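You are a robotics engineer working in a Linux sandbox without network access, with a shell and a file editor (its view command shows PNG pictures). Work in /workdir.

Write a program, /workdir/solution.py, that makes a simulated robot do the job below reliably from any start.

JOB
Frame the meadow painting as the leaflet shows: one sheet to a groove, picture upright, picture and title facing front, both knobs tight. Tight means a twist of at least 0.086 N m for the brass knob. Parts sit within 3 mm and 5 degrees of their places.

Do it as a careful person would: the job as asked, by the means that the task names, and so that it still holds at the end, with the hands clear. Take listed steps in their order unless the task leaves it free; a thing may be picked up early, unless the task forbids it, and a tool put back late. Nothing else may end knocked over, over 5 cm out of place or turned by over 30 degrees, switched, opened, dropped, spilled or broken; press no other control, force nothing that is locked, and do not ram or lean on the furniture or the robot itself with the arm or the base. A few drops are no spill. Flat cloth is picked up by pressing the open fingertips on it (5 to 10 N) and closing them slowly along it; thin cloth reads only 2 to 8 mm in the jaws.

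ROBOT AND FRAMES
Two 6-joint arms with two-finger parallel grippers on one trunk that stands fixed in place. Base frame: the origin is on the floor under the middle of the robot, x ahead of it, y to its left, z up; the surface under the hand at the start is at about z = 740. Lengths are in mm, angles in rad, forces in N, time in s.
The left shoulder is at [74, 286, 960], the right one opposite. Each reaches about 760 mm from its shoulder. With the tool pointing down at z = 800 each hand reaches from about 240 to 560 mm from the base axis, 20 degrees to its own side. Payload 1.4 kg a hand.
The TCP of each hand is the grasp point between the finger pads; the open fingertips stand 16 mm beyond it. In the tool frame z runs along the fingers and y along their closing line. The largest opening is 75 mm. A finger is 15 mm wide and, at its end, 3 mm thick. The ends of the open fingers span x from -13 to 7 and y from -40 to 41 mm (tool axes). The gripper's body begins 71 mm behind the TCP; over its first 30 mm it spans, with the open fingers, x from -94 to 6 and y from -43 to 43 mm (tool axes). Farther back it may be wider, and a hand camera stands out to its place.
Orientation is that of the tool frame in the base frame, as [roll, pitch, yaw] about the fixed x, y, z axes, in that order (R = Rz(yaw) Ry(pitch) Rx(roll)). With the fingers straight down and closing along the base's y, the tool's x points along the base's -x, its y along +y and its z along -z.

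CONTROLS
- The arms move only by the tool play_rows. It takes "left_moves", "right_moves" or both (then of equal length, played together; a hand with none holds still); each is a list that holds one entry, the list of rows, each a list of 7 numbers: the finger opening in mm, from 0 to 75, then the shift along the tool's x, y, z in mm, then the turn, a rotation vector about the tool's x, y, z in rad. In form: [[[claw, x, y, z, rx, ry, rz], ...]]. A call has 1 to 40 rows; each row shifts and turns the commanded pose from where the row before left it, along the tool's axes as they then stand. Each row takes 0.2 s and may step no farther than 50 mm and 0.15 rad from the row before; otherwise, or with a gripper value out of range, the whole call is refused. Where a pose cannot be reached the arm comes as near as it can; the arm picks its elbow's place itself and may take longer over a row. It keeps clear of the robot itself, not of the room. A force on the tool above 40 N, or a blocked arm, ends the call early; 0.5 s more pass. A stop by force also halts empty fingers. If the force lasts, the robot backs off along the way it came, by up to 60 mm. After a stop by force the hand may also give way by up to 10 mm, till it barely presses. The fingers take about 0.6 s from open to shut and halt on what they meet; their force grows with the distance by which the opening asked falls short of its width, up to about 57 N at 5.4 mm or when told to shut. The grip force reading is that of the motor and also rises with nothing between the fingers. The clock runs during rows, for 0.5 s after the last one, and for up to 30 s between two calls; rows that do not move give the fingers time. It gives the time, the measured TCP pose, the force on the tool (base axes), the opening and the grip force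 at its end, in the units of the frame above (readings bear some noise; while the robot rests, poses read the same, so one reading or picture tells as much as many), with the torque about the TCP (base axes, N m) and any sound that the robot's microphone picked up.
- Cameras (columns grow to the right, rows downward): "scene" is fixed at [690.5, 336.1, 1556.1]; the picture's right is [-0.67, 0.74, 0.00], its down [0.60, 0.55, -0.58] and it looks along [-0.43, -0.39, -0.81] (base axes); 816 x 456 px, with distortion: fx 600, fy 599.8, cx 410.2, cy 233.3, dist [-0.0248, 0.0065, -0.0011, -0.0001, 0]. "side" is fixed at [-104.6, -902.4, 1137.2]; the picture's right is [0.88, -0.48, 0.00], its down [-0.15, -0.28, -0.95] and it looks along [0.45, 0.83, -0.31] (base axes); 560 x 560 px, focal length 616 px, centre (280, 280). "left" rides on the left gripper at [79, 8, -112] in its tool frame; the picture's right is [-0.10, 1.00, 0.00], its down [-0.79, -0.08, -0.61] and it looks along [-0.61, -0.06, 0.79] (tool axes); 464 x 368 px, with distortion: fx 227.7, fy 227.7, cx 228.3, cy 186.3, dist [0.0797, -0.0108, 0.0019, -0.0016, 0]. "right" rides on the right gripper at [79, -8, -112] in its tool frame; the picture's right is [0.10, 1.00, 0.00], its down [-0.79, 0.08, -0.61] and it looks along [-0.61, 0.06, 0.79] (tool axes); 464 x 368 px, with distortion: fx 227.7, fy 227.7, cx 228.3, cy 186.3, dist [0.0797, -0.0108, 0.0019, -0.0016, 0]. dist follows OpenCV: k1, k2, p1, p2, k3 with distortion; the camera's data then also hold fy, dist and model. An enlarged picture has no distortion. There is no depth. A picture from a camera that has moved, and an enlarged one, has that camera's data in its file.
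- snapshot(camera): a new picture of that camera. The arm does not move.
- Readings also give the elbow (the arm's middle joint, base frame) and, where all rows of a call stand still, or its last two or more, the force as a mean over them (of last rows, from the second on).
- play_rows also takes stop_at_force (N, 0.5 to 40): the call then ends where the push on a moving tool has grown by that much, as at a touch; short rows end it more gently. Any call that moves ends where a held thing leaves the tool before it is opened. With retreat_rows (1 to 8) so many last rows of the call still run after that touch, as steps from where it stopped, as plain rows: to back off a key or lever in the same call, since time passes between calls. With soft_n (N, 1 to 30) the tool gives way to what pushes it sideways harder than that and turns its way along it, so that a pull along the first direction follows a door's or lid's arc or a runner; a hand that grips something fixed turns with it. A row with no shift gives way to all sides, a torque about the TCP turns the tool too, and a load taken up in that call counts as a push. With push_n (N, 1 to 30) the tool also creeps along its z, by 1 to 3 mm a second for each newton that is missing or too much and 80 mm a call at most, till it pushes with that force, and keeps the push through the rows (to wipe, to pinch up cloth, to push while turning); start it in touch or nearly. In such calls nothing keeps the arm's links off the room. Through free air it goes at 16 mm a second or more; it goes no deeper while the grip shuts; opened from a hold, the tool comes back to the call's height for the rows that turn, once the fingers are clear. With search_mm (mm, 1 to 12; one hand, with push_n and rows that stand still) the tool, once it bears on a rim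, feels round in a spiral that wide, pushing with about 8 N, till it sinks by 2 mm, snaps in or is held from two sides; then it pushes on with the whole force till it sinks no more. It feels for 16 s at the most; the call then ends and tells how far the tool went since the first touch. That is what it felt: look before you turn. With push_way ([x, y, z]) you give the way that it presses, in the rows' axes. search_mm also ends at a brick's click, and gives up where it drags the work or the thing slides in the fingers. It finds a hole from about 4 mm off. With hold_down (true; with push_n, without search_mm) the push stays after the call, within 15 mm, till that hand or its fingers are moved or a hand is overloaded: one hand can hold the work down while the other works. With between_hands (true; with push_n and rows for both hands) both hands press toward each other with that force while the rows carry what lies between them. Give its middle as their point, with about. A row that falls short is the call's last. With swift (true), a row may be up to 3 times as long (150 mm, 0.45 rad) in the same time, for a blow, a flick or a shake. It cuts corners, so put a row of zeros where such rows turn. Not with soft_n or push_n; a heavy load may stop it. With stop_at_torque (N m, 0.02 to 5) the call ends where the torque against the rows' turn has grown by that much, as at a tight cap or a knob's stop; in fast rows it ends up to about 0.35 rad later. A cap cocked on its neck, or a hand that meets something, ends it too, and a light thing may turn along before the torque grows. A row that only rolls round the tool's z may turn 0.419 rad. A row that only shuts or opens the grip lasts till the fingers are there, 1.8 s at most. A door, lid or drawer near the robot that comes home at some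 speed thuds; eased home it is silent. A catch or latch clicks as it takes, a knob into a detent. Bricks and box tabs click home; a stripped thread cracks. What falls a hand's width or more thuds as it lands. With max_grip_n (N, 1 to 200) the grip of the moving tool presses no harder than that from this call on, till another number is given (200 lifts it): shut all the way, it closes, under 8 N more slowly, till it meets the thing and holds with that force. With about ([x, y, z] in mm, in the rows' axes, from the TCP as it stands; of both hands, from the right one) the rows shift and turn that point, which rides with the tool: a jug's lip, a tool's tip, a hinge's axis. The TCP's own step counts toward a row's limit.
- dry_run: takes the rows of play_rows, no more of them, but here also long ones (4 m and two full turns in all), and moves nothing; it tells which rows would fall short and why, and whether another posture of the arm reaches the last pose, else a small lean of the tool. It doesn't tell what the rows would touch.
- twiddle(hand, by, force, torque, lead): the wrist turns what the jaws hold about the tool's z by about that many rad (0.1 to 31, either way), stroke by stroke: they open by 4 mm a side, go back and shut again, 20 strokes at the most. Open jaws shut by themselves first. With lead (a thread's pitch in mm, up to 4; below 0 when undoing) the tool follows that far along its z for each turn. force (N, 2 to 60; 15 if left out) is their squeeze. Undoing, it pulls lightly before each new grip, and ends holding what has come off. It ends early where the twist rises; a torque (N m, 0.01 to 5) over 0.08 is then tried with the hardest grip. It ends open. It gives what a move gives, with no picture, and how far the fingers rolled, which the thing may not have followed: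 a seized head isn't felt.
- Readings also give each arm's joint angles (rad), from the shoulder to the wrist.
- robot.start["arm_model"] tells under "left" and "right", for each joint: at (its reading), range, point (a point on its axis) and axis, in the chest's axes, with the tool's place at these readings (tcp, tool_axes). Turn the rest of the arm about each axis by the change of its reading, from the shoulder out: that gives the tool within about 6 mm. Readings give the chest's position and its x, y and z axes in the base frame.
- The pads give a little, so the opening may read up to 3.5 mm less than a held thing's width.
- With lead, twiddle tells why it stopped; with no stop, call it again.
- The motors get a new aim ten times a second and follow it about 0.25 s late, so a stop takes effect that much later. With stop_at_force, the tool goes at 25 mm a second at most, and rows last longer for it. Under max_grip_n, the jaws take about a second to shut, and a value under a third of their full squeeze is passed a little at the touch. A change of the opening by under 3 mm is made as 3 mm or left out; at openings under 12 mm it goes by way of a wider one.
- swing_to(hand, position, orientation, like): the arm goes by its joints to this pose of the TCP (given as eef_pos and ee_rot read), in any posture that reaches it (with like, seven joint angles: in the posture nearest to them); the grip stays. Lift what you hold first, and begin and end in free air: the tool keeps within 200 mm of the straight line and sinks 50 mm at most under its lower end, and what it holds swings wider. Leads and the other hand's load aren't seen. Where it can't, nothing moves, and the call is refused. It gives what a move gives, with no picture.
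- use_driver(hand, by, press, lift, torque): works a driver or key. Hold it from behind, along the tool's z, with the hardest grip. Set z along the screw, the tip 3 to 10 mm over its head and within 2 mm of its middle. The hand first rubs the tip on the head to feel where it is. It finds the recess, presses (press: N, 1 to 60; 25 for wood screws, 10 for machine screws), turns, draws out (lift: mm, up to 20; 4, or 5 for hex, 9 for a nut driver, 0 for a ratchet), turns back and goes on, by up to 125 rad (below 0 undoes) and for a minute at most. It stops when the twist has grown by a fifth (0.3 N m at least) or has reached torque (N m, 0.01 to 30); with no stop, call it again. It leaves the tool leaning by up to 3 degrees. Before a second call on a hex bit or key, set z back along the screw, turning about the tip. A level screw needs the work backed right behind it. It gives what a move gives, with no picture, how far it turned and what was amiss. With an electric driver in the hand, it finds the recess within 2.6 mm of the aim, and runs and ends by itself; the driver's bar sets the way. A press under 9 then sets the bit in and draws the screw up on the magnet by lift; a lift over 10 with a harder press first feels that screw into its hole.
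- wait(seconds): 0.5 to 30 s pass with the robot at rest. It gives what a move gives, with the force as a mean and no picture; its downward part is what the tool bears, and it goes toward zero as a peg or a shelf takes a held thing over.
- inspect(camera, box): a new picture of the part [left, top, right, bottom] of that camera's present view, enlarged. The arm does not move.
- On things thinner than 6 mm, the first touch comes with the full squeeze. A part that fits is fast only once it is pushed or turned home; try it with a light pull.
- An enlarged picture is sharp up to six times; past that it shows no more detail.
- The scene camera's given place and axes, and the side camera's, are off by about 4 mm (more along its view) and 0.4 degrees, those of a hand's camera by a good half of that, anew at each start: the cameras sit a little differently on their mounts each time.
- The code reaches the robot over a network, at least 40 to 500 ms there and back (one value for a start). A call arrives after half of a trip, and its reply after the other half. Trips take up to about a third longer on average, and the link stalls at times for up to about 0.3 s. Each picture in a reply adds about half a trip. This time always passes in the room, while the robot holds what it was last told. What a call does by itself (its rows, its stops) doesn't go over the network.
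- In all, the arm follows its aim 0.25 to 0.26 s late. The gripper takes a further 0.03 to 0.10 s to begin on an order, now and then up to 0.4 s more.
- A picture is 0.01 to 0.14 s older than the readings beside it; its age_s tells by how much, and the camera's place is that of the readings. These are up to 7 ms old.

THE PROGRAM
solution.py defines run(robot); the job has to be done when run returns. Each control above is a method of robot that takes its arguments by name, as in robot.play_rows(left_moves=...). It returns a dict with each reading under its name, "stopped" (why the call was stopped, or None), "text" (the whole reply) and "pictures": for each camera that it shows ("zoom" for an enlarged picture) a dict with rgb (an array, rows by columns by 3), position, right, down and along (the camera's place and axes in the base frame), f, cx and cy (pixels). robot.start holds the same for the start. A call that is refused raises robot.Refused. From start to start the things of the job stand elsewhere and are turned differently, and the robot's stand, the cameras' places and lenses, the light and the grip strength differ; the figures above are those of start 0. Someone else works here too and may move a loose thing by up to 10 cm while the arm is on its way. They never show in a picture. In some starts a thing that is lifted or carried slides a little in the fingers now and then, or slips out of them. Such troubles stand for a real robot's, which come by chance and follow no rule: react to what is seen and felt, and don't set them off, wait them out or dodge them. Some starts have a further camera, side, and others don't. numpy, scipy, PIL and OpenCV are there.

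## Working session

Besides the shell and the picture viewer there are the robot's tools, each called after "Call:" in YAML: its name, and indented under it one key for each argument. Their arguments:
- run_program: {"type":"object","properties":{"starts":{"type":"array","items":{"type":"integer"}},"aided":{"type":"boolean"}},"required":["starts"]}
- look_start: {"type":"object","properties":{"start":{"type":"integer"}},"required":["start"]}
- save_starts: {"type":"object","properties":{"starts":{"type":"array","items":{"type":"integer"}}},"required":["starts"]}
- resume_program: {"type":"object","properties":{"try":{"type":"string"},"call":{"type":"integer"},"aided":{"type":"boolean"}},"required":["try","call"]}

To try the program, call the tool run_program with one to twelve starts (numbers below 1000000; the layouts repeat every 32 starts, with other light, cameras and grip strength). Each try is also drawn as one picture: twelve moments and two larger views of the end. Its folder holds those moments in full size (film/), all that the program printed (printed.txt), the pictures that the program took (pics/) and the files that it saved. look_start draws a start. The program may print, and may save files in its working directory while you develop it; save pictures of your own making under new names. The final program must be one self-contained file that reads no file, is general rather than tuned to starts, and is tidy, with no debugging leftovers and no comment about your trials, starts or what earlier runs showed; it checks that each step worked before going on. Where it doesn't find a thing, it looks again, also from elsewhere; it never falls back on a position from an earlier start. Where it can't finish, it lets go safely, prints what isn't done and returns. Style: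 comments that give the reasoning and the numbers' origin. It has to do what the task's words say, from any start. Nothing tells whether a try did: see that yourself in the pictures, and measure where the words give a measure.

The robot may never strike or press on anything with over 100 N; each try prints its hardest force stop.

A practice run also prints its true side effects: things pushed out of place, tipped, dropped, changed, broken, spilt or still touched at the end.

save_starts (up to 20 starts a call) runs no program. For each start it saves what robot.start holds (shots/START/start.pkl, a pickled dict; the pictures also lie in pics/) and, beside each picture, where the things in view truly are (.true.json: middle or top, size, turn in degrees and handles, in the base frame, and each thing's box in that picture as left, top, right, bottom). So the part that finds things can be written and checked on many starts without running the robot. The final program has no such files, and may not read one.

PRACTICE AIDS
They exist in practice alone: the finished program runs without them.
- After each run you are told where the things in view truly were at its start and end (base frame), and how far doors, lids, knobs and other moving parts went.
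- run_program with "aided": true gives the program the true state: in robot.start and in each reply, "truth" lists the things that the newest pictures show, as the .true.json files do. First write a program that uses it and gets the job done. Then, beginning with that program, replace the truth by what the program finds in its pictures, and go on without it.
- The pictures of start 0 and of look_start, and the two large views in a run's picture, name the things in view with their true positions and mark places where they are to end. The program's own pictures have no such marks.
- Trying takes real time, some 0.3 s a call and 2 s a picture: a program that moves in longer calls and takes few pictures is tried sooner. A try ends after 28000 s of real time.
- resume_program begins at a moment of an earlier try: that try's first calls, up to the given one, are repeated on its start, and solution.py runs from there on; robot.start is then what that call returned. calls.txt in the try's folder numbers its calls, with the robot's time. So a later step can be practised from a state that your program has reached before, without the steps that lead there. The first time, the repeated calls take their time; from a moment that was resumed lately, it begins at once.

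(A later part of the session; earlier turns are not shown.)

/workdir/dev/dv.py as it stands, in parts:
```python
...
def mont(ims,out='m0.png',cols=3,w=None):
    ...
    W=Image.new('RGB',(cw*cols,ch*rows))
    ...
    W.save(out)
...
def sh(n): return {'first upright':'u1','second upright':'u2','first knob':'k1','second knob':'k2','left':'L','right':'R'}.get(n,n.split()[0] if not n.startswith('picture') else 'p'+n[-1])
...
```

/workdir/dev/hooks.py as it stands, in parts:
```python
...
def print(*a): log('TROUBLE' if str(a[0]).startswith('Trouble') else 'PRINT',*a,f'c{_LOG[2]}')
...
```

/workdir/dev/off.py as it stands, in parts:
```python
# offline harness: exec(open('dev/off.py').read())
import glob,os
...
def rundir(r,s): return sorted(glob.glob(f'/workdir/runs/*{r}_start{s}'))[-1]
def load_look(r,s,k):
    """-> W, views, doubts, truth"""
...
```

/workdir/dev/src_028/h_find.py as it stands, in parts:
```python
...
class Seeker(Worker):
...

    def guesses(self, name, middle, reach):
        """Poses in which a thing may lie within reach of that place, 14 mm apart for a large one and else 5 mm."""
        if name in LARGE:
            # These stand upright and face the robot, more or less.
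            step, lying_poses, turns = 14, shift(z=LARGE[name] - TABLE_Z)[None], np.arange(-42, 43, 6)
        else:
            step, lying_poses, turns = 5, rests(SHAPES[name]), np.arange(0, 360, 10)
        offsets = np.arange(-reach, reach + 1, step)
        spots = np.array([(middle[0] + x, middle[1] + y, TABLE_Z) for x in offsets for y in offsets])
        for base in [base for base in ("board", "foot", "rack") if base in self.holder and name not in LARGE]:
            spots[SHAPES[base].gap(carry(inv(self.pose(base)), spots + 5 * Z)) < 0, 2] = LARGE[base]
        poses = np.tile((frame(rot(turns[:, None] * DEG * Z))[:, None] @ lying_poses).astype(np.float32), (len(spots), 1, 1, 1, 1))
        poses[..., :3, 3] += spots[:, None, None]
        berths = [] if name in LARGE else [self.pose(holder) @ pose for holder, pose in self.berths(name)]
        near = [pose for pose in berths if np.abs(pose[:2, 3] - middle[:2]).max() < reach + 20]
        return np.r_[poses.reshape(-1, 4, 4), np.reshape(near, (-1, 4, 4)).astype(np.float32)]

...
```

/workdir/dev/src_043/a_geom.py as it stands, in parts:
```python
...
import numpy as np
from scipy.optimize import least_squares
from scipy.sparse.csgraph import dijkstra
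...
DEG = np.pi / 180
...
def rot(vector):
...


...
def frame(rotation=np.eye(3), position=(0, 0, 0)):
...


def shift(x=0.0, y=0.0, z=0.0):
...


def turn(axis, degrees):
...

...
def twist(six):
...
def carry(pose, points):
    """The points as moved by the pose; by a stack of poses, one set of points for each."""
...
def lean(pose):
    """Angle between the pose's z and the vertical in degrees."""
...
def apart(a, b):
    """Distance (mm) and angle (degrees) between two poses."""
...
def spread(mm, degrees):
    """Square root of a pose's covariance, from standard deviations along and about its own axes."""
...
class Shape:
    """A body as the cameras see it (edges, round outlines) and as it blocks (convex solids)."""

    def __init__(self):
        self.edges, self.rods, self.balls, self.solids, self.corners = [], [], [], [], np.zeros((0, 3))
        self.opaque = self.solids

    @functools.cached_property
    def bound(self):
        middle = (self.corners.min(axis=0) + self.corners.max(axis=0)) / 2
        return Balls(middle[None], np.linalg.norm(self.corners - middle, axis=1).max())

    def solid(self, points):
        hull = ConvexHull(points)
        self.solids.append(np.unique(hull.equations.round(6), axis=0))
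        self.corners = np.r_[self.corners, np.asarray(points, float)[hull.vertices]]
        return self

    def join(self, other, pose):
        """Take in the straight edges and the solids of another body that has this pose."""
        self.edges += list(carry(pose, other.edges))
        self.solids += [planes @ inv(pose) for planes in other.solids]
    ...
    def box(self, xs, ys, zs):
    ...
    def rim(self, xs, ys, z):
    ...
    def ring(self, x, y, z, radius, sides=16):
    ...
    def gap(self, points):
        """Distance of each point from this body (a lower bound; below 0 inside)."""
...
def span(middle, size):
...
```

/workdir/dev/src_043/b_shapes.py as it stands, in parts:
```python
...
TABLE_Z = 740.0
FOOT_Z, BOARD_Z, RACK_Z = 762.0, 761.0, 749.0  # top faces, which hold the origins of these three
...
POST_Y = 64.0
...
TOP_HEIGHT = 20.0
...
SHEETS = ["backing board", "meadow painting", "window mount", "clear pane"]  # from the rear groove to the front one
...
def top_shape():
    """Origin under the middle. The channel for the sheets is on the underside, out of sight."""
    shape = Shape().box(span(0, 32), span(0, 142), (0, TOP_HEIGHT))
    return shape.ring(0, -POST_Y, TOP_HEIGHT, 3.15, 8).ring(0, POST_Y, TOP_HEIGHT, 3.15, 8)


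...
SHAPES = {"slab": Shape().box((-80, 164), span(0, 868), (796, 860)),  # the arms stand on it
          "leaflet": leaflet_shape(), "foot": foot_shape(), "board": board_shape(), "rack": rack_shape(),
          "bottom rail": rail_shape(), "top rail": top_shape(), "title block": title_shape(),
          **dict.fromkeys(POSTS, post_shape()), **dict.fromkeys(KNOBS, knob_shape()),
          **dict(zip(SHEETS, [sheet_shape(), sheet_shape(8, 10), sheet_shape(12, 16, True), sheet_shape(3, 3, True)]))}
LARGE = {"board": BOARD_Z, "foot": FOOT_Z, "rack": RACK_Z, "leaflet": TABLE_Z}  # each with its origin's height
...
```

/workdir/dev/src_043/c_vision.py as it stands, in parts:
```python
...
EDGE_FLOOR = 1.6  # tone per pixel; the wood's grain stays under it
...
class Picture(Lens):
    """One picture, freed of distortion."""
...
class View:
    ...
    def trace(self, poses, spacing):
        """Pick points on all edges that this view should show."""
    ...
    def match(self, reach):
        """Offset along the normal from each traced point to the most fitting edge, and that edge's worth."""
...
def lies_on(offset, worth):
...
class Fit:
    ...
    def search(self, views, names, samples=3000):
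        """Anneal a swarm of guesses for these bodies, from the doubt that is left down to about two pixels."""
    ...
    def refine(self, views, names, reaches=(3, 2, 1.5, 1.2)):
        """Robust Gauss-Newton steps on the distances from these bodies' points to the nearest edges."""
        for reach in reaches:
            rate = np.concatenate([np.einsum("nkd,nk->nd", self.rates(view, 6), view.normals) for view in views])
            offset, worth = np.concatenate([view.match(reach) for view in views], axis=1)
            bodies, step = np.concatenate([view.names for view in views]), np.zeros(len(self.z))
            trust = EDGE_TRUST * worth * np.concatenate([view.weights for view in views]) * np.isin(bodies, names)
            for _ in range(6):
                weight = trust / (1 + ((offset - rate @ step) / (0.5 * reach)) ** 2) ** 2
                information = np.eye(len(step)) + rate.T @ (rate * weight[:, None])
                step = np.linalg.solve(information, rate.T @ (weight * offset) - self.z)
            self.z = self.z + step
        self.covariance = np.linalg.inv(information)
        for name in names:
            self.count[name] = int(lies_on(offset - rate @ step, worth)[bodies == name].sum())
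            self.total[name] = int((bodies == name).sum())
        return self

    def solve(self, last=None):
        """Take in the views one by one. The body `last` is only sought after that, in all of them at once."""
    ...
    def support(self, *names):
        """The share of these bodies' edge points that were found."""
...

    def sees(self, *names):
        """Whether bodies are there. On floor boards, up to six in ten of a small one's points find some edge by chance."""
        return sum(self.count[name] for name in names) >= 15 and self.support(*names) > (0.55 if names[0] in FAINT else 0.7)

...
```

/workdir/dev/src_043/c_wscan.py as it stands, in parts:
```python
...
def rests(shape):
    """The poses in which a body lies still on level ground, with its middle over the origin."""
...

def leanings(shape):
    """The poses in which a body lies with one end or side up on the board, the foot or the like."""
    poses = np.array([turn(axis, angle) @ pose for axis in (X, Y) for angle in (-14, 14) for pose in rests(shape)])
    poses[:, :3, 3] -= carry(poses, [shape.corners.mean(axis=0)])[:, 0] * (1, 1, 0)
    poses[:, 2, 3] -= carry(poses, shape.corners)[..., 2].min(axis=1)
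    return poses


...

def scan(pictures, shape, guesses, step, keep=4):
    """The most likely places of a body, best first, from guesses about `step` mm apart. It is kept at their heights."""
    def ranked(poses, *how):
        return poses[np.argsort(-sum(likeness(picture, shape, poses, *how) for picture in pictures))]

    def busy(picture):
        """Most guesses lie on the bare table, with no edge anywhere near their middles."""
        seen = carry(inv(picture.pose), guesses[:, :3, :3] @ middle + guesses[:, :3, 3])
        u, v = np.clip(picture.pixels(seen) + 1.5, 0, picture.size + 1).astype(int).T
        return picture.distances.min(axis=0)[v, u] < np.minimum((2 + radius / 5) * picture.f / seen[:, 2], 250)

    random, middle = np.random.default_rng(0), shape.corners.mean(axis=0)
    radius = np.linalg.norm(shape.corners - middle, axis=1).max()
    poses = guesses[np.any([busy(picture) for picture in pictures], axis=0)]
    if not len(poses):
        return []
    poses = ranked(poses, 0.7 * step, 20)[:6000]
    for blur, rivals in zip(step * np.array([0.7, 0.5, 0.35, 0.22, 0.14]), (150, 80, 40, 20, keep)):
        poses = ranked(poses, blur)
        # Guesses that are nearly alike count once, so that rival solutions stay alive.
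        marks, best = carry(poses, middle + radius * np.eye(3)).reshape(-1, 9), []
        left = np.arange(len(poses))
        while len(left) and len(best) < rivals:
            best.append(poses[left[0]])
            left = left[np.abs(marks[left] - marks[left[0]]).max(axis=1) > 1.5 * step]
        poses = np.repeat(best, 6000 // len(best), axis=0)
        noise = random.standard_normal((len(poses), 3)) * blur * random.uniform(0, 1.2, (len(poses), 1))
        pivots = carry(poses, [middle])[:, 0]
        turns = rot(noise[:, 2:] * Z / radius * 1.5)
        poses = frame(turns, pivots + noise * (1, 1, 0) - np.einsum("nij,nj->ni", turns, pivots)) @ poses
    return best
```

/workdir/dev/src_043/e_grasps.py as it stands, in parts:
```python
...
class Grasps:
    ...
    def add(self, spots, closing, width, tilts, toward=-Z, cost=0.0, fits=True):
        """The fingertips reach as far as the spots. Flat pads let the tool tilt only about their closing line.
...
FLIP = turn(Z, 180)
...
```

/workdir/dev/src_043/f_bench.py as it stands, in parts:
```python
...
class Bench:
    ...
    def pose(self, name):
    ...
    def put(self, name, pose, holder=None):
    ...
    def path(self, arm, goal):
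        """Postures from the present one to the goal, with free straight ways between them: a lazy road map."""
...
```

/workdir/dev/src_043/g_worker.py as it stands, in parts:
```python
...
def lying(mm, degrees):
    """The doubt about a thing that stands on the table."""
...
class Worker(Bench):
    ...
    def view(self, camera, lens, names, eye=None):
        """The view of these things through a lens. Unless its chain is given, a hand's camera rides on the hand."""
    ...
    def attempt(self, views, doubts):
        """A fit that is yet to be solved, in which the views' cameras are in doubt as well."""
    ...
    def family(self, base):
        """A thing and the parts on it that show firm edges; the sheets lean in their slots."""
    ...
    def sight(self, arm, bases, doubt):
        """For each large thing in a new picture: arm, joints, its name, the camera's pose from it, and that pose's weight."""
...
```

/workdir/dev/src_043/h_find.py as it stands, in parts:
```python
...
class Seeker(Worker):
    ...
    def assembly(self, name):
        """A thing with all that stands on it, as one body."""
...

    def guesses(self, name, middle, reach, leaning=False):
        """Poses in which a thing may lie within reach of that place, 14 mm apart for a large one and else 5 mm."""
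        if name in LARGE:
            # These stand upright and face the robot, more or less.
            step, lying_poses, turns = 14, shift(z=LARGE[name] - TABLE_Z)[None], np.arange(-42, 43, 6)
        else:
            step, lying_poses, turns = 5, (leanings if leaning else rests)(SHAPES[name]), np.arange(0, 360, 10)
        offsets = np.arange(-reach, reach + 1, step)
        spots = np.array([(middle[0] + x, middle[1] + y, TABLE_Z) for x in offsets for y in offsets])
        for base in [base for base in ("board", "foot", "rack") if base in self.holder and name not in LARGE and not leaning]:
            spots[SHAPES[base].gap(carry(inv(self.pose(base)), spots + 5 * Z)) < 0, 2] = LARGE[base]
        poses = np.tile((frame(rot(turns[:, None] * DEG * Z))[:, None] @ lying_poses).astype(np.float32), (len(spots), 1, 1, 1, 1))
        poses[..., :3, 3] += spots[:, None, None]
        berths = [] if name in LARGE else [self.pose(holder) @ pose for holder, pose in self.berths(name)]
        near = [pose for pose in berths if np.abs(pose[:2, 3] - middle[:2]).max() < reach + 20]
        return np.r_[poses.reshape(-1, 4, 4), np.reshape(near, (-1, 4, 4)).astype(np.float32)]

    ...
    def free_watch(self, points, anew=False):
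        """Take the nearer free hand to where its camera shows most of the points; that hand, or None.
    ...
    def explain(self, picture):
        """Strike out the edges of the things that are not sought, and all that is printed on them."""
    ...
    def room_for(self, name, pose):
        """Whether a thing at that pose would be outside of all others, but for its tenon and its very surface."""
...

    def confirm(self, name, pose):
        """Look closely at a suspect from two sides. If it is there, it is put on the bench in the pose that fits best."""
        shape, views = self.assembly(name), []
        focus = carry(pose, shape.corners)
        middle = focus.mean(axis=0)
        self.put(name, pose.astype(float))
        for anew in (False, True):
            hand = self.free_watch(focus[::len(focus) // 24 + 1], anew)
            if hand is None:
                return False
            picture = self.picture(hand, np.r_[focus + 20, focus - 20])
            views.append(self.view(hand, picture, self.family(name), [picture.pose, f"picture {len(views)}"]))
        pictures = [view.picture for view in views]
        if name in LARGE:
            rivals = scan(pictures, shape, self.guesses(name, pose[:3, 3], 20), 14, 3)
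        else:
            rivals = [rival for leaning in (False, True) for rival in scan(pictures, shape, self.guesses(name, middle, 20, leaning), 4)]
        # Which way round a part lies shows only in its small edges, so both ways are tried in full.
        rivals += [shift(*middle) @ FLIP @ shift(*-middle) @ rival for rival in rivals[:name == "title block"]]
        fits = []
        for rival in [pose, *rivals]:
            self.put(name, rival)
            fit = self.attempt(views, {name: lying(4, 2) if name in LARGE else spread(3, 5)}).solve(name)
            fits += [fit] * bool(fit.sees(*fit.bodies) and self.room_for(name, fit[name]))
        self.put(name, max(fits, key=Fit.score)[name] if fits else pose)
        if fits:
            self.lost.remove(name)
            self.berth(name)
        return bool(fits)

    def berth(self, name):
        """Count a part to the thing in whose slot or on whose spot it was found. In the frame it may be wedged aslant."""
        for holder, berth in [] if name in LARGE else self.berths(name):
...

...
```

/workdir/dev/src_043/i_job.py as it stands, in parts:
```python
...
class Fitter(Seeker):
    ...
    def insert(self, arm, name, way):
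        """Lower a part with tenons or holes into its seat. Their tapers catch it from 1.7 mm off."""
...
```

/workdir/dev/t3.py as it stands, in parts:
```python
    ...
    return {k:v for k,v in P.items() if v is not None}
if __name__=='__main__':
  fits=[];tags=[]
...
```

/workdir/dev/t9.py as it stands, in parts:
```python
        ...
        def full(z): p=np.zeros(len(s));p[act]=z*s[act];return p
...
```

```bash
cd /workdir && grep -A1 "confirm first upright" runs/043_start15/trace.txt | grep -v "^--" | paste - - | sed -E 's/.*confirm first upright (True|False).*-> (\[[^]]*\]) (h[^ ]*).*None (c[0-9]+)\s+(L[0-9]+) [^ ]+ (u1:[0-9\/.]+).*/\1 \2 \3 \4 \5 \6/' | paste - -; cat > dev/t_diff.py <<'E'
exec(open('dev/off.py').read())
def pic(r,s,c,cam='scene'):
    f=f'{rundir(r,s)}/pics/{c:03d}_{cam}.json';d=json.load(open(f));d['rgb']=cv2.imread(f[:-4]+'png')[...,::-1];return Picture(d)
if __name__=='__main__':
    a,b=pic('043',15,0),pic('043',15,138)
    d=np.abs(cv2.GaussianBlur(a.tone-b.tone,(0,0),1)).max(2)
    print(np.percentile(d,[10,50,75,90]))
    mont([a.rgb,b.rgb,np.repeat(np.clip(d*8,0,255).astype(np.uint8)[...,None],3,2)],cols=2,w=650)
E
. dev/env; python dev/t_diff.py
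```

```text
False [ 507. -266.  756.] h135 c138 L022 u1:252/0.51	False [ 493. -397.  777.] h121 c145 L023 u1:92/0.36
False [ 469. -474.  777.] h27 c162 L024 u1:115/0.61	False [180.   5. 756.] h-101 c166 L025 u1:129/0.50
False [216. 170. 756.] h158 c170 L026 u1:216/0.62	False [175. 152. 756.] h-112 c174 L027 u1:234/0.52
False [ 467. -261.  756.] h37 c180 L028 u1:229/0.74	False [ 498. -265.  756.] h37 c184 L029 u1:208/0.58
False [327. 450. 756.] h-22 c212 L030 u1:0/0.00	False [168. 182. 756.] h-104 c216 L031 u1:118/0.61
False [183. 287. 756.] h-90 c220 L032 u1:237/0.52	False [212. 209. 756.] h166 c224 L033 u1:249/0.60
False [212. 209. 756.] h166 c230 L034 u1:256/0.54	False [207. 317. 750.] h-0 c238 L035 u1:241/0.65
False [208. 360. 750.] h-1 c242 L036 u1:193/0.57	False [ 469. -474.  777.] h27 c259 L037 u1:116/0.34
False [204.  21. 756.] h170 c263 L038 u1:236/0.61	False [157.  12. 756.] h-10 c267 L039 u1:205/0.55
False [207. 409. 750.] h1 c271 L040 u1:314/0.68	False [211. 241. 756.] h171 c278 L041 u1:258/0.60
False [170. 212. 756.] h-99 c282 L042 u1:202/0.57	False [207. 374. 750.] h1 c286 L043 u1:210/0.66
False [ 208. -362.  756.] h134 c314 L044 u1:234/0.70	False [225. 437. 756.] h-45 c318 L045 u1:255/0.59
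False [ 208. -344.  756.] h44 c322 L046 u1:302/0.54	False [198. 184. 756.] h-71 c326 L047 u1:274/0.60
False [198. 184. 756.] h-71 c332 L048 u1:276/0.60	False [203.  21. 756.] h170 c340 L049 u1:215/0.58
False [153.  11. 756.] h-11 c344 L050 u1:121/0.43	False [172. 151. 756.] h-112 c362 L051 u1:207/0.65
False [ 469. -474.  777.] h27 c366 L052 u1:108/0.43	False [212.  26. 756.] h170 c370 L053 u1:268/0.65
False [ 242. -199.  756.] h-96 c374 L054 u1:251/0.62	True [205. 149. 760.] h-7 c380 L055 u1:347/0.74
[ 0.52  1.85  7.56 38.18]
```

View /workdir/m0.png

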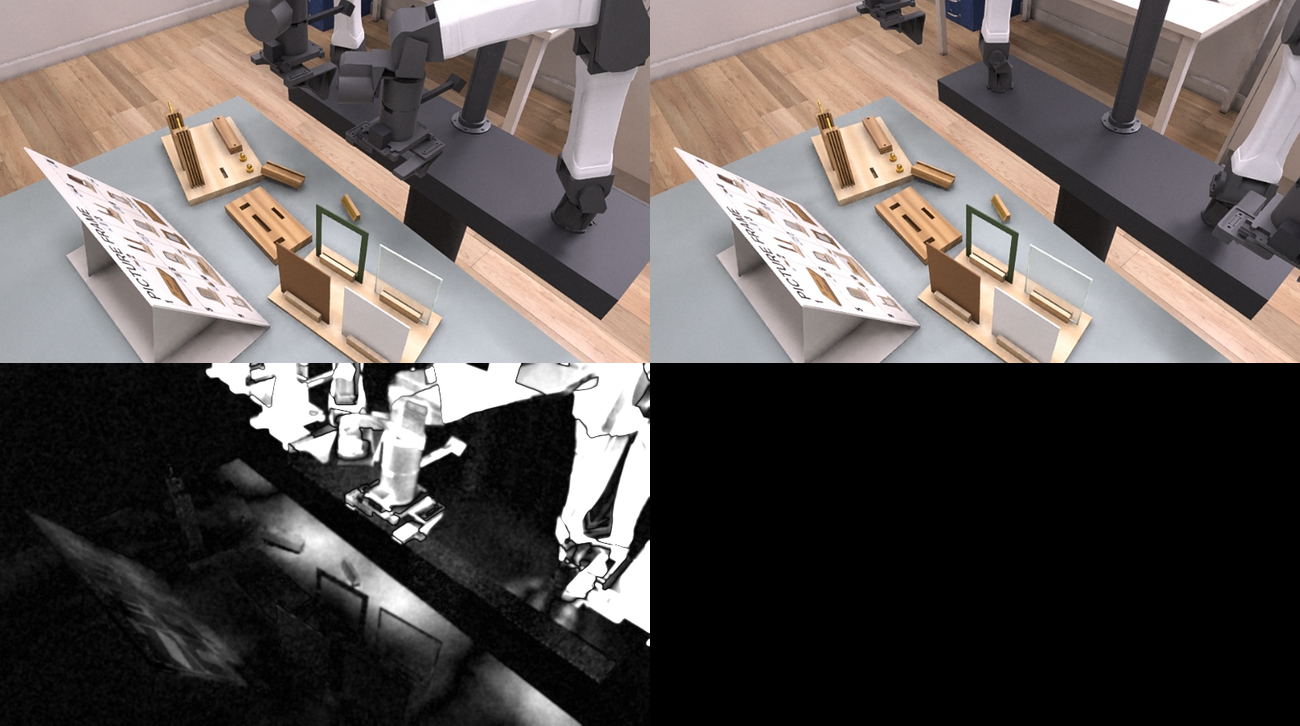

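```bash
cd /workdir && . dev/env; cat > dev/t_diff2.py <<'E'
__name__='x';exec(open('dev/t_diff.py').read())
def steep(t):
    t=cv2.GaussianBlur(t,(0,0),0.7);return np.sqrt(sum(cv2.Sobel(t,cv2.CV_32F,*d)**2 for d in((1,0),(0,1))).sum(2))/8
a,b=pic('043',15,0),pic('043',15,174)
ch=steep(b.tone-a.tone)>np.maximum(2*EDGE_FLOOR,0.5*steep(b.tone))
ch2=ch&(steep(b.tone)>2*EDGE_FLOOR)
m=cv2.dilate(ch2.astype(np.uint8),np.ones((5,5)))
mont([b.rgb,b.rgb*m[...,None]],cols=2,w=650)
E
python dev/t_diff2.py
```

```text
(no output)
```

View /workdir/m0.png

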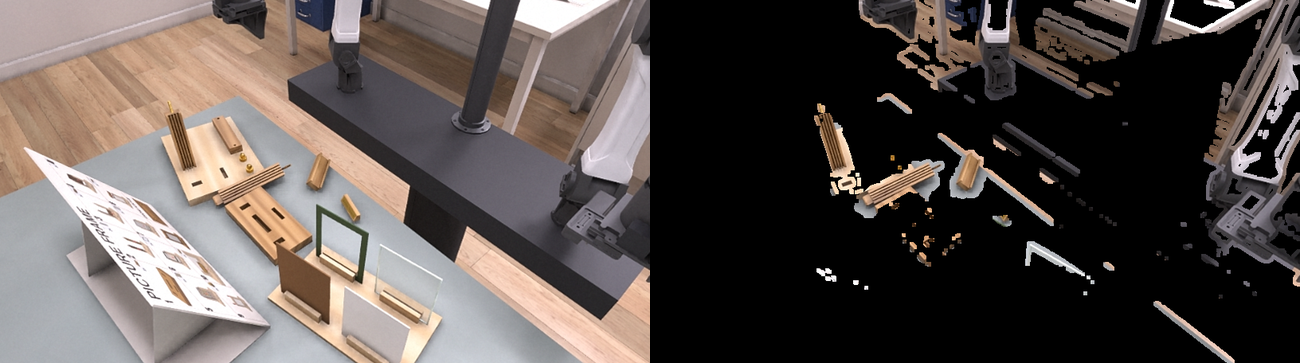

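```bash
cd /workdir && cat > dev/t_cf.py <<'E'
import re,glob,sys,numpy as np,collections
res=collections.defaultdict(list);keys=[]
for f in sorted(glob.glob('/workdir/runs/0[4-9]*_start*/trace.txt')):
    if int(f.split('/')[3][:3])<int(sys.argv[1]): continue
    L=open(f).read().split('\n')
    for a,b in zip(L,L[1:]):
        m=re.match(r'  confirm (.*) (True|False) .*-> \[([^\]]*)\] h(\S+) lean(\d+) truth \(\[([^\]]*)\], (\S+), (\d+)',a);n=re.match(r'  L(\d+) \S+ \w+:(\d+)/([\d.]+)',b)
        if m and n:
            d=np.linalg.norm(np.array(m[3].split(),float)-np.array(m[6].split(','),float))
            res[m[1],m[2],'near' if d<25 else 'far'].append(n[3])
for k in sorted(res): print(k,len(res[k]),*sorted(res[k],reverse=k[2]=='far')[:12])
E
python dev/t_cf.py 40
```

```text
('board', 'True', 'near') 22 0.68 0.81 0.81 0.81 0.84 0.84 0.85 0.85 0.85 0.87 0.87 0.89
('bottom rail', 'False', 'far') 10 0.59 0.50 0.50 0.35 0.30 0.22 0.01 0.01 0.00 0.00
('bottom rail', 'True', 'near') 25 0.77 0.80 0.80 0.88 0.89 0.91 0.91 0.93 0.95 0.95 0.96 0.96
('first upright', 'False', 'far') 33 0.74 0.70 0.68 0.66 0.65 0.65 0.65 0.62 0.62 0.61 0.61 0.61
('first upright', 'True', 'far') 1 0.74
('foot', 'True', 'near') 17 0.80 0.86 0.88 0.92 0.93 0.93 0.94 0.95 0.97 0.98 0.99 0.99
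('leaflet', 'True', 'near') 16 0.82 0.85 0.87 0.88 0.89 0.90 0.90 0.91 0.93 0.95 0.95 0.95
('rack', 'True', 'near') 16 0.77 0.77 0.79 0.80 0.81 0.82 0.82 0.82 0.83 0.85 0.86 0.86
('second knob', 'False', 'far') 1 0.01
('second knob', 'True', 'near') 1 0.76
('title block', 'False', 'far') 20 0.81 0.81 0.71 0.66 0.62 0.58 0.57 0.42 0.40 0.12 0.02 0.00
('title block', 'True', 'near') 22 0.84 0.84 0.89 0.89 0.90 0.92 0.92 0.92 0.92 0.92 0.93 0.93
('top rail', 'False', 'far') 3 0.61 0.58 0.43
('top rail', 'True', 'near') 4 0.97 0.98 0.98 0.99
```

```bash
cd /workdir
python - <<'E'
import sys;sys.path.insert(0,'dev');from sub import sub
sub('b_shapes.py','''    """Origin under the middle. The channel for the sheets is on the underside, out of sight."""
    shape = Shape().box(span(0, 32), span(0, 142), (0, TOP_HEIGHT))
    return shape.ring(0, -POST_Y, TOP_HEIGHT, 3.15, 8).ring(0, POST_Y, TOP_HEIGHT, 3.15, 8)
''','''    """Origin under the middle. Only the channel for the sheets tells the underside from the top."""
    shape = Shape().box(span(0, 32), span(0, 142), (0, TOP_HEIGHT)).rim(span(0, 23.7), span(0, 116.3), 0)
    for y, z in itertools.product((-POST_Y, POST_Y), (0, TOP_HEIGHT)):
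        shape.ring(0, y, z, 3.15, 8)
    return shape
''')
sub('a_geom.py','''    def solid(self, points):
''','''    @functools.cached_property
    def centroid(self):
        points = np.random.default_rng(0).uniform(self.corners.min(axis=0), self.corners.max(axis=0), (20000, 3))
        return points[self.gap(points) < 0].mean(axis=0)

    def solid(self, points):
''')
sub('c_wscan.py','''def leanings(shape):
    """The poses in which a body lies with one end or side up on the board, the foot or the like."""
    poses = np.array([turn(axis, angle) @ pose for axis in (X, Y) for angle in (-14, 14) for pose in rests(shape)])
    poses[:, :3, 3] -= carry(poses, [shape.corners.mean(axis=0)])[:, 0] * (1, 1, 0)
    poses[:, 2, 3] -= carry(poses, shape.corners)[..., 2].min(axis=1)
    return poses
''','''def tumbles(shape, middle, reach, count=200000):
    """Poses of a body within reach of that place, as it may lie aslant against or across things as high as the foot."""
    random = np.random.default_rng(0)
    tilts = frame(rot(random.normal(0, 12 * DEG, (1000, 3)))) @ random.choice(rests(shape), 1000)
    tilts[:, :3, 3] -= carry(tilts, [shape.centroid])[:, 0] * (1, 1, 0)
    tilts[:, 2, 3] -= carry(tilts, shape.corners)[..., 2].min(axis=1)
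    spots = random.uniform((*middle[:2] - reach, TABLE_Z - 4), (*middle[:2] + reach, FOOT_Z + 4), (count, 3))
    return (frame(rot(random.uniform(0, 2 * np.pi, (count, 1)) * Z), spots) @ random.choice(tilts, count)).astype(np.float32)
''')
sub('c_wscan.py','''def scan(pictures, shape, guesses, step, keep=4):
    """The most likely places of a body, best first, from guesses about `step` mm apart. It is kept at their heights."""
''','''def scan(pictures, shape, guesses, step, keep=4, tumbled=False):
    """The most likely poses of a body, best first, from guesses about `step` mm apart.

    Unless it has tumbled, it keeps the guesses' heights and leans.
    """
''')
sub('c_wscan.py','''    radius = np.linalg.norm(shape.corners - middle, axis=1).max()
''','''    radii = np.linalg.norm(np.cross(shape.corners - middle, np.eye(3)[:, None]), axis=2).max(axis=1)  # about its axes
    radius = np.linalg.norm(shape.corners - middle, axis=1).max()
''')
sub('c_wscan.py','''        noise = random.standard_normal((len(poses), 3)) * blur * random.uniform(0, 1.2, (len(poses), 1))
        pivots = carry(poses, [middle])[:, 0]
        turns = rot(noise[:, 2:] * Z / radius * 1.5)
        poses = frame(turns, pivots + noise * (1, 1, 0) - np.einsum("nij,nj->ni", turns, pivots)) @ poses
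''','''        shifts, spins = random.standard_normal((2, len(poses), 3)) * blur * random.uniform(0, 1.2, (len(poses), 1))
        turns = rot(1.5 * (np.einsum("nij,nj->ni", poses[:, :3, :3], spins / radii) if tumbled else spins * Z / radius))
        pivots = carry(poses, [middle])[:, 0]
        poses = frame(turns, pivots + shifts * (1, 1, tumbled) - np.einsum("nij,nj->ni", turns, pivots)) @ poses
''')
sub('c_vision.py','''        for name in names:
            self.count[name] = int(lies_on(offset - rate @ step, worth)[bodies == name].sum())
            self.total[name] = int((bodies == name).sum())
        return self
''','''        self.rate, self.found = rate, lies_on(offset - rate @ step, worth)
        for name in names:
            self.count[name], self.total[name] = int(self.found[bodies == name].sum()), int((bodies == name).sum())
        return self
''')
sub('c_vision.py','''    def sees(self, *names):
''','''    def least_support(self, name):
        """The share found of the edges that hold a body in the direction where that share is lowest."""
        rate = self.rate[:, self.slots[name]][:, :3]
        return eigh(rate[self.found].T @ rate[self.found], rate.T @ rate + np.eye(3))[0][0]

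    def evidence(self):
        """About the log of the odds for the fit: nine in ten true edge points are found, and three in ten false ones."""
        return sum(count - 2 * (self.total[name] - count) for name, count in self.count.items())

    def sees(self, *names):
''')
sub('a_geom.py','from scipy.optimize import','from scipy.linalg import eigh\nfrom scipy.optimize import')
sub('h_find.py','''    def guesses(self, name, middle, reach, leaning=False):''','''    def guesses(self, name, middle, reach):''')
sub('h_find.py','5, (leanings if leaning else rests)(SHAPES[name]), np','5, rests(SHAPES[name]), np')
sub('h_find.py',' and name not in LARGE and not leaning]:',' and name not in LARGE]:')
s=open('dev/src/h_find.py').read()
a=s.index('    def confirm(');b=s.index('    def berth(self')
s=s[:a]+'''    def identify(self, name, pose, views):
        """The best fit of a thing about that pose to these views."""
        def fitted(rival):
            self.put(name, rival.astype(float))
            return self.attempt(views, {name: lying(4, 2) if name in LARGE else spread(3, 5)}).solve(name)

        def best(fits):
            return max(fits, key=lambda fit: (self.room_for(name, fit[name]), fit.evidence()))

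        shape, pictures = self.assembly(name), [view.picture for view in views]
        if name in LARGE:
            return best(map(fitted, [pose, *scan(pictures, shape, self.guesses(name, pose[:3, 3], 20), 14, 3)]))
        middle = carry(pose, shape.centroid)
        fit = best(map(fitted, [pose, *scan(pictures, shape, self.guesses(name, middle, 20), 4),
                                *scan(pictures, shape, tumbles(shape, middle, 25), 6, tumbled=True)]))
        # Which way round a part lies shows only in its small edges, so its half turns are tried in full.
        flips = [shift(*shape.centroid) @ turn(axis, 180) @ shift(*-shape.centroid) for axis in (X, Y, Z)]
        return best([fit] + [fitted(fit[name] @ flip) for flip in flips if name not in SHEETS])

    def confirm(self, name, pose):
        """Look closely at a suspect from two sides. If it is there, it is put on the bench in the pose that fits best."""
        shape, views = self.assembly(name), []
        focus = carry(pose, shape.corners)
        self.put(name, pose.astype(float))
        for anew in (False, True):
            hand = self.free_watch(focus[::len(focus) // 24 + 1], anew)
            if hand is None:
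                return False
            picture = self.picture(hand, np.r_[focus + 20, focus - 20])
            views.append(self.view(hand, picture, self.family(name), [picture.pose, f"picture {len(views)}"]))
        fit = self.identify(name, pose, views)
        there = fit.sees(*fit.bodies) and self.room_for(name, fit[name])
        self.put(name, fit[name] if there else pose)
        if there:
            self.lost.remove(name)
            self.berth(name)
        return there

'''+s[b:]
open('dev/src/h_find.py','w').write(s)
E
cat > dev/t_id.py <<'E'
# t_id.py part nparts [filter] : rerun identify on the saved confirm looks
exec(open('dev/off.py').read())
import re
cases=[]
for f in sorted(glob.glob('/workdir/runs/0[4-9]*_start*/trace.txt')):
    L=open(f).read().split('\n');r,s=re.search(r'/(\d+)_start(\d+)',f).groups()
    for a,b in zip(L,L[1:]):
        m=re.match(r'  confirm (.*) (True|False) \[([^\]]*)\] -> \[([^\]]*)\] h(\S+) lean(\d+) truth \(\[([^\]]*)\], (\S+), (\d+)',a);n=re.match(r'  L(\d+) \S+ \w+:(\d+)/([\d.]+)',b)
        if m and n and m[1] not in LARGE and float(n[3])>.45 and re.search(sys.argv[3] if len(sys.argv)>3 else '',f'{r}:{s}:{n[1]} {m[1]} {m[2]}'): cases.append((r,s,int(n[1]),m,n))
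for r,s,k,m,n in cases[int(sys.argv[1])::int(sys.argv[2])]:
    W,views,doubts,now=load_look(r,s,k);name=m[1];v=np.array(m[3].split(),float);pose=twist(np.r_[v[:3],v[3:]*DEG]);old=W.pose(name)
    W.lost.add(name);t=time.time()
    if os.environ.get('EXPL'):
        for vw in views: W.explain(vw.picture)
    fit=W.identify(name,pose,views);P=fit[name];c=carry(P,(SHAPES[name].corners.min(0)+SHAPES[name].corners.max(0))/2)
    far=np.linalg.norm(c-np.array(m[7].split(','),float));d=min(apart(old,P@F)[1] for F in([np.eye(4),FLIP] if name.endswith('rail') else [np.eye(4)]))
    print(f'{r}:{s}:{k}',sh(name),m[2][0],n[3],'->',f'{fit.count[name]}/{fit.support(name):.2f} least{fit.least_support(name):.2f} room{int(W.room_for(name,P))} far{far:.0f} lean{lean(P):.0f}/{m[9]} dturn{d:.0f} {time.time()-t:.0f}s',flush=True)
E
. dev/env; (python dev/t_id.py 0 2 > /tmp/a0.txt 2>&1 & python dev/t_id.py 1 2 > /tmp/a1.txt 2>&1; wait); cat /tmp/a0.txt /tmp/a1.txt | sort -k2,3 
```

```text
041:11:19 bottom F 0.59 -> 231/0.65 least0.19 room1 far46 lean42/39 dturn49 2s
041:17:6 bottom F 0.50 -> 403/0.57 least0.17 room1 far517 lean117/39 dturn69 3s
043:15:18 bottom F 0.50 -> 124/0.50 least0.17 room1 far239 lean90/13 dturn34 2s
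040:0:6 bottom T 0.96 -> 608/0.97 least0.93 room1 far19 lean0/0 dturn0 3s
040:3:22 bottom T 0.97 -> 422/0.97 least0.92 room1 far3 lean0/0 dturn0 2s
040:3:7 bottom T 0.96 -> 503/0.97 least0.93 room1 far2 lean14/14 dturn0 2s
040:5:8 bottom T 1.00 -> 530/1.00 least0.99 room1 far7 lean0/0 dturn0 2s
040:6:5 bottom T 0.99 -> 507/0.99 least0.91 room1 far6 lean0/0 dturn0 2s
040:8:5 bottom T 0.96 -> 610/0.97 least0.89 room1 far7 lean0/0 dturn0 3s
040:9:5 bottom T 0.97 -> 563/0.97 least0.89 room1 far3 lean0/0 dturn0 3s
041:11:20 bottom T 0.80 -> 485/0.80 least0.77 room1 far9 lean39/39 dturn0 3s
041:11:23 bottom T 0.89 -> 569/0.90 least0.84 room1 far8 lean0/0 dturn0 3s
041:11:5 bottom T 0.95 -> 569/0.95 least0.82 room1 far9 lean0/0 dturn0 2s
041:12:5 bottom T 0.96 -> 0/0.00 least0.00 room1 far5 lean0/0 dturn0 2s
041:17:28 bottom T 0.77 -> 0/0.00 least0.00 room1 far8 lean0/20 dturn10 1s
041:17:7 bottom T 0.88 -> 348/0.88 least0.69 room1 far5 lean34/39 dturn1 2s
041:19:5 bottom T 0.95 -> 411/0.95 least0.83 room1 far15 lean90/90 dturn0 3s
043:10:10 bottom T 0.80 -> 425/0.80 least0.74 room1 far7 lean40/39 dturn0 3s
043:15:19 bottom T 0.96 -> 574/0.96 least0.84 room1 far5 lean13/13 dturn0 3s
043:16:11 bottom T 0.96 -> 516/0.96 least0.86 room1 far2 lean0/0 dturn0 3s
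043:18:17 bottom T 0.99 -> 524/0.99 least0.92 room1 far5 lean1/0 dturn0 3s
043:18:41 bottom T 0.99 -> 623/0.99 least0.96 room1 far4 lean0/0 dturn0 3s
043:2:12 bottom T 0.91 -> 534/0.92 least0.82 room1 far14 lean0/0 dturn0 3s
043:2:27 bottom T 0.98 -> 586/0.99 least0.95 room1 far13 lean0/0 dturn0 3s
043:2:30 bottom T 0.91 -> 561/0.91 least0.86 room1 far12 lean0/0 dturn0 3s
043:7:10 bottom T 0.97 -> 664/0.97 least0.89 room1 far9 lean0/0 dturn0 3s
043:7:24 bottom T 0.93 -> 396/0.93 least0.88 room1 far11 lean0/0 dturn0 3s
043:7:27 bottom T 0.98 -> 571/0.98 least0.91 room1 far8 lean1/0 dturn0 3s
041:12:81 k2 T 0.76 -> 129/0.77 least0.63 room1 far5 lean2/0 dturn91 2s
043:16:15 title F 0.58 -> 208/0.57 least0.13 room1 far370 lean8/0 dturn8 2s
043:16:16 title F 0.66 -> 289/0.66 least0.11 room1 far716 lean114/0 dturn174 2s
043:18:18 title F 0.81 -> 43/0.15 least0.04 room1 far658 lean176/0 dturn176 2s
043:18:19 title F 0.71 -> 179/0.58 least0.33 room1 far129 lean4/0 dturn27 2s
043:18:20 title F 0.81 -> 127/0.40 least0.14 room1 far501 lean12/0 dturn12 2s
043:18:22 title F 0.62 -> 179/0.61 least0.25 room1 far423 lean3/0 dturn179 2s
043:18:24 title F 0.57 -> 302/0.63 least0.18 room1 far293 lean74/0 dturn177 3s
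040:0:108 title T 0.90 -> 416/0.88 least0.85 room1 far14 lean0/0 dturn2 2s
040:0:11 title T 0.95 -> 358/0.95 least0.90 room1 far15 lean1/0 dturn0 3s
040:3:8 title T 0.84 -> 367/0.90 least0.83 room1 far2 lean0/0 dturn3 2s
040:3:99 title T 0.97 -> 494/0.97 least0.97 room1 far3 lean0/0 dturn0 2s
040:5:13 title T 0.92 -> 567/0.97 least0.96 room1 far8 lean0/0 dturn0 2s
040:6:6 title T 0.93 -> 609/0.93 least0.92 room1 far5 lean0/0 dturn0 3s
040:8:6 title T 0.92 -> 475/0.90 least0.88 room1 far8 lean0/0 dturn1 2s
040:9:6 title T 0.92 -> 460/0.92 least0.91 room1 far6 lean0/0 dturn0 2s
041:11:115 title T 0.93 -> 613/0.93 least0.91 room1 far8 lean0/0 dturn0 2s
041:11:6 title T 0.89 -> 300/0.91 least0.89 room1 far9 lean0/0 dturn1 2s
041:12:6 title T 0.84 -> 391/0.84 least0.66 room1 far4 lean2/0 dturn0 3s
041:17:8 title T 0.89 -> 348/0.96 least0.90 room1 far1 lean1/0 dturn1 3s
041:19:6 title T 0.98 -> 369/0.96 least0.92 room1 far13 lean1/0 dturn0 2s
041:19:89 title T 0.95 -> 265/0.95 least0.93 room1 far13 lean1/0 dturn0 3s
043:10:11 title T 0.98 -> 387/0.98 least0.89 room1 far7 lean1/0 dturn0 3s
043:15:20 title T 0.92 -> 459/0.93 least0.92 room1 far4 lean0/0 dturn0 3s
043:16:17 title T 0.93 -> 428/0.93 least0.89 room1 far2 lean0/0 dturn0 3s
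043:18:111 title T 0.95 -> 274/0.96 least0.94 room1 far5 lean0/0 dturn0 3s
043:18:25 title T 0.94 -> 392/0.94 least0.93 room1 far7 lean1/0 dturn0 3s
043:2:13 title T 0.92 -> 537/0.92 least0.91 room1 far14 lean0/0 dturn0 3s
043:2:98 title T 0.96 -> 435/0.96 least0.94 room1 far14 lean6/7 dturn0 2s
043:7:11 title T 0.96 -> 515/0.96 least0.95 room1 far10 lean1/0 dturn0 3s
040:9:64 top F 0.58 -> 247/0.57 least0.25 room1 far67 lean41/0 dturn49 2s
043:10:61 top F 0.61 -> 391/0.68 least0.11 room1 far35 lean129/0 dturn129 2s
040:9:65 top T 0.98 -> 325/0.98 least0.95 room1 far4 lean0/0 dturn0 2s
043:10:62 top T 0.98 -> 295/0.98 least0.87 room1 far9 lean0/0 dturn180 2s
043:7:64 top T 0.97 -> 300/0.97 least0.91 room1 far8 lean0/0 dturn180 3s
043:7:67 top T 0.99 -> 493/0.99 least0.96 room1 far9 lean180/180 dturn180 3s
043:15:22 u1 F 0.51 -> 263/0.52 least0.39 room1 far83 lean84/87 dturn39 3s
043:15:24 u1 F 0.61 -> 142/0.41 least0.30 room1 far115 lean90/0 dturn176 3s
043:15:25 u1 F 0.50 -> 237/0.53 least0.21 room1 far312 lean100/87 dturn170 3s
043:15:26 u1 F 0.62 -> 212/0.60 least0.25 room1 far486 lean90/87 dturn179 3s
043:15:27 u1 F 0.52 -> 260/0.62 least0.13 room1 far479 lean92/87 dturn152 3s
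043:15:28 u1 F 0.74 -> 321/0.72 least0.12 room1 far35 lean87/87 dturn178 3s
043:15:29 u1 F 0.58 -> 338/0.67 least0.42 room1 far102 lean104/87 dturn176 3s
043:15:31 u1 F 0.61 -> 123/0.54 least0.23 room1 far478 lean89/87 dturn146 3s
043:15:32 u1 F 0.52 -> 134/0.50 least0.11 room1 far594 lean89/87 dturn176 3s
043:15:33 u1 F 0.60 -> 265/0.63 least0.45 room1 far515 lean90/87 dturn177 3s
043:15:34 u1 F 0.54 -> 189/0.61 least0.09 room1 far521 lean91/87 dturn176 3s
043:15:35 u1 F 0.65 -> 311/0.77 least0.17 room1 far612 lean87/87 dturn28 3s
043:15:36 u1 F 0.57 -> 230/0.64 least0.17 room1 far654 lean90/87 dturn2 3s
043:15:38 u1 F 0.61 -> 229/0.60 least0.15 room1 far351 lean91/87 dturn147 3s
043:15:39 u1 F 0.55 -> 230/0.59 least0.14 room1 far349 lean73/87 dturn124 3s
043:15:40 u1 F 0.68 -> 382/0.78 least0.30 room1 far679 lean97/87 dturn70 3s
043:15:41 u1 F 0.60 -> 301/0.63 least0.06 room1 far564 lean90/87 dturn127 3s
043:15:42 u1 F 0.57 -> 339/0.69 least0.05 room1 far525 lean91/87 dturn144 3s
043:15:43 u1 F 0.66 -> 239/0.64 least0.33 room1 far643 lean90/87 dturn13 3s
043:15:44 u1 F 0.70 -> 429/0.70 least0.04 room1 far192 lean90/87 dturn180 3s
043:15:45 u1 F 0.59 -> 287/0.67 least0.13 room1 far678 lean90/87 dturn180 3s
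043:15:46 u1 F 0.54 -> 357/0.57 least0.22 room1 far230 lean95/87 dturn175 3s
043:15:47 u1 F 0.60 -> 244/0.60 least0.11 room1 far493 lean91/87 dturn33 3s
043:15:48 u1 F 0.60 -> 223/0.57 least0.28 room1 far469 lean91/87 dturn31 3s
043:15:49 u1 F 0.58 -> 251/0.60 least0.31 room1 far357 lean91/87 dturn177 3s
043:15:51 u1 F 0.65 -> 328/0.70 least0.23 room1 far469 lean93/87 dturn170 3s
043:15:53 u1 F 0.65 -> 211/0.65 least0.04 room1 far355 lean90/87 dturn101 3s
043:15:54 u1 F 0.62 -> 330/0.73 least0.39 room1 far180 lean97/87 dturn131 3s
043:15:55 u1 T 0.74 -> 471/0.87 least0.06 room1 far466 lean94/87 dturn176 3s
```

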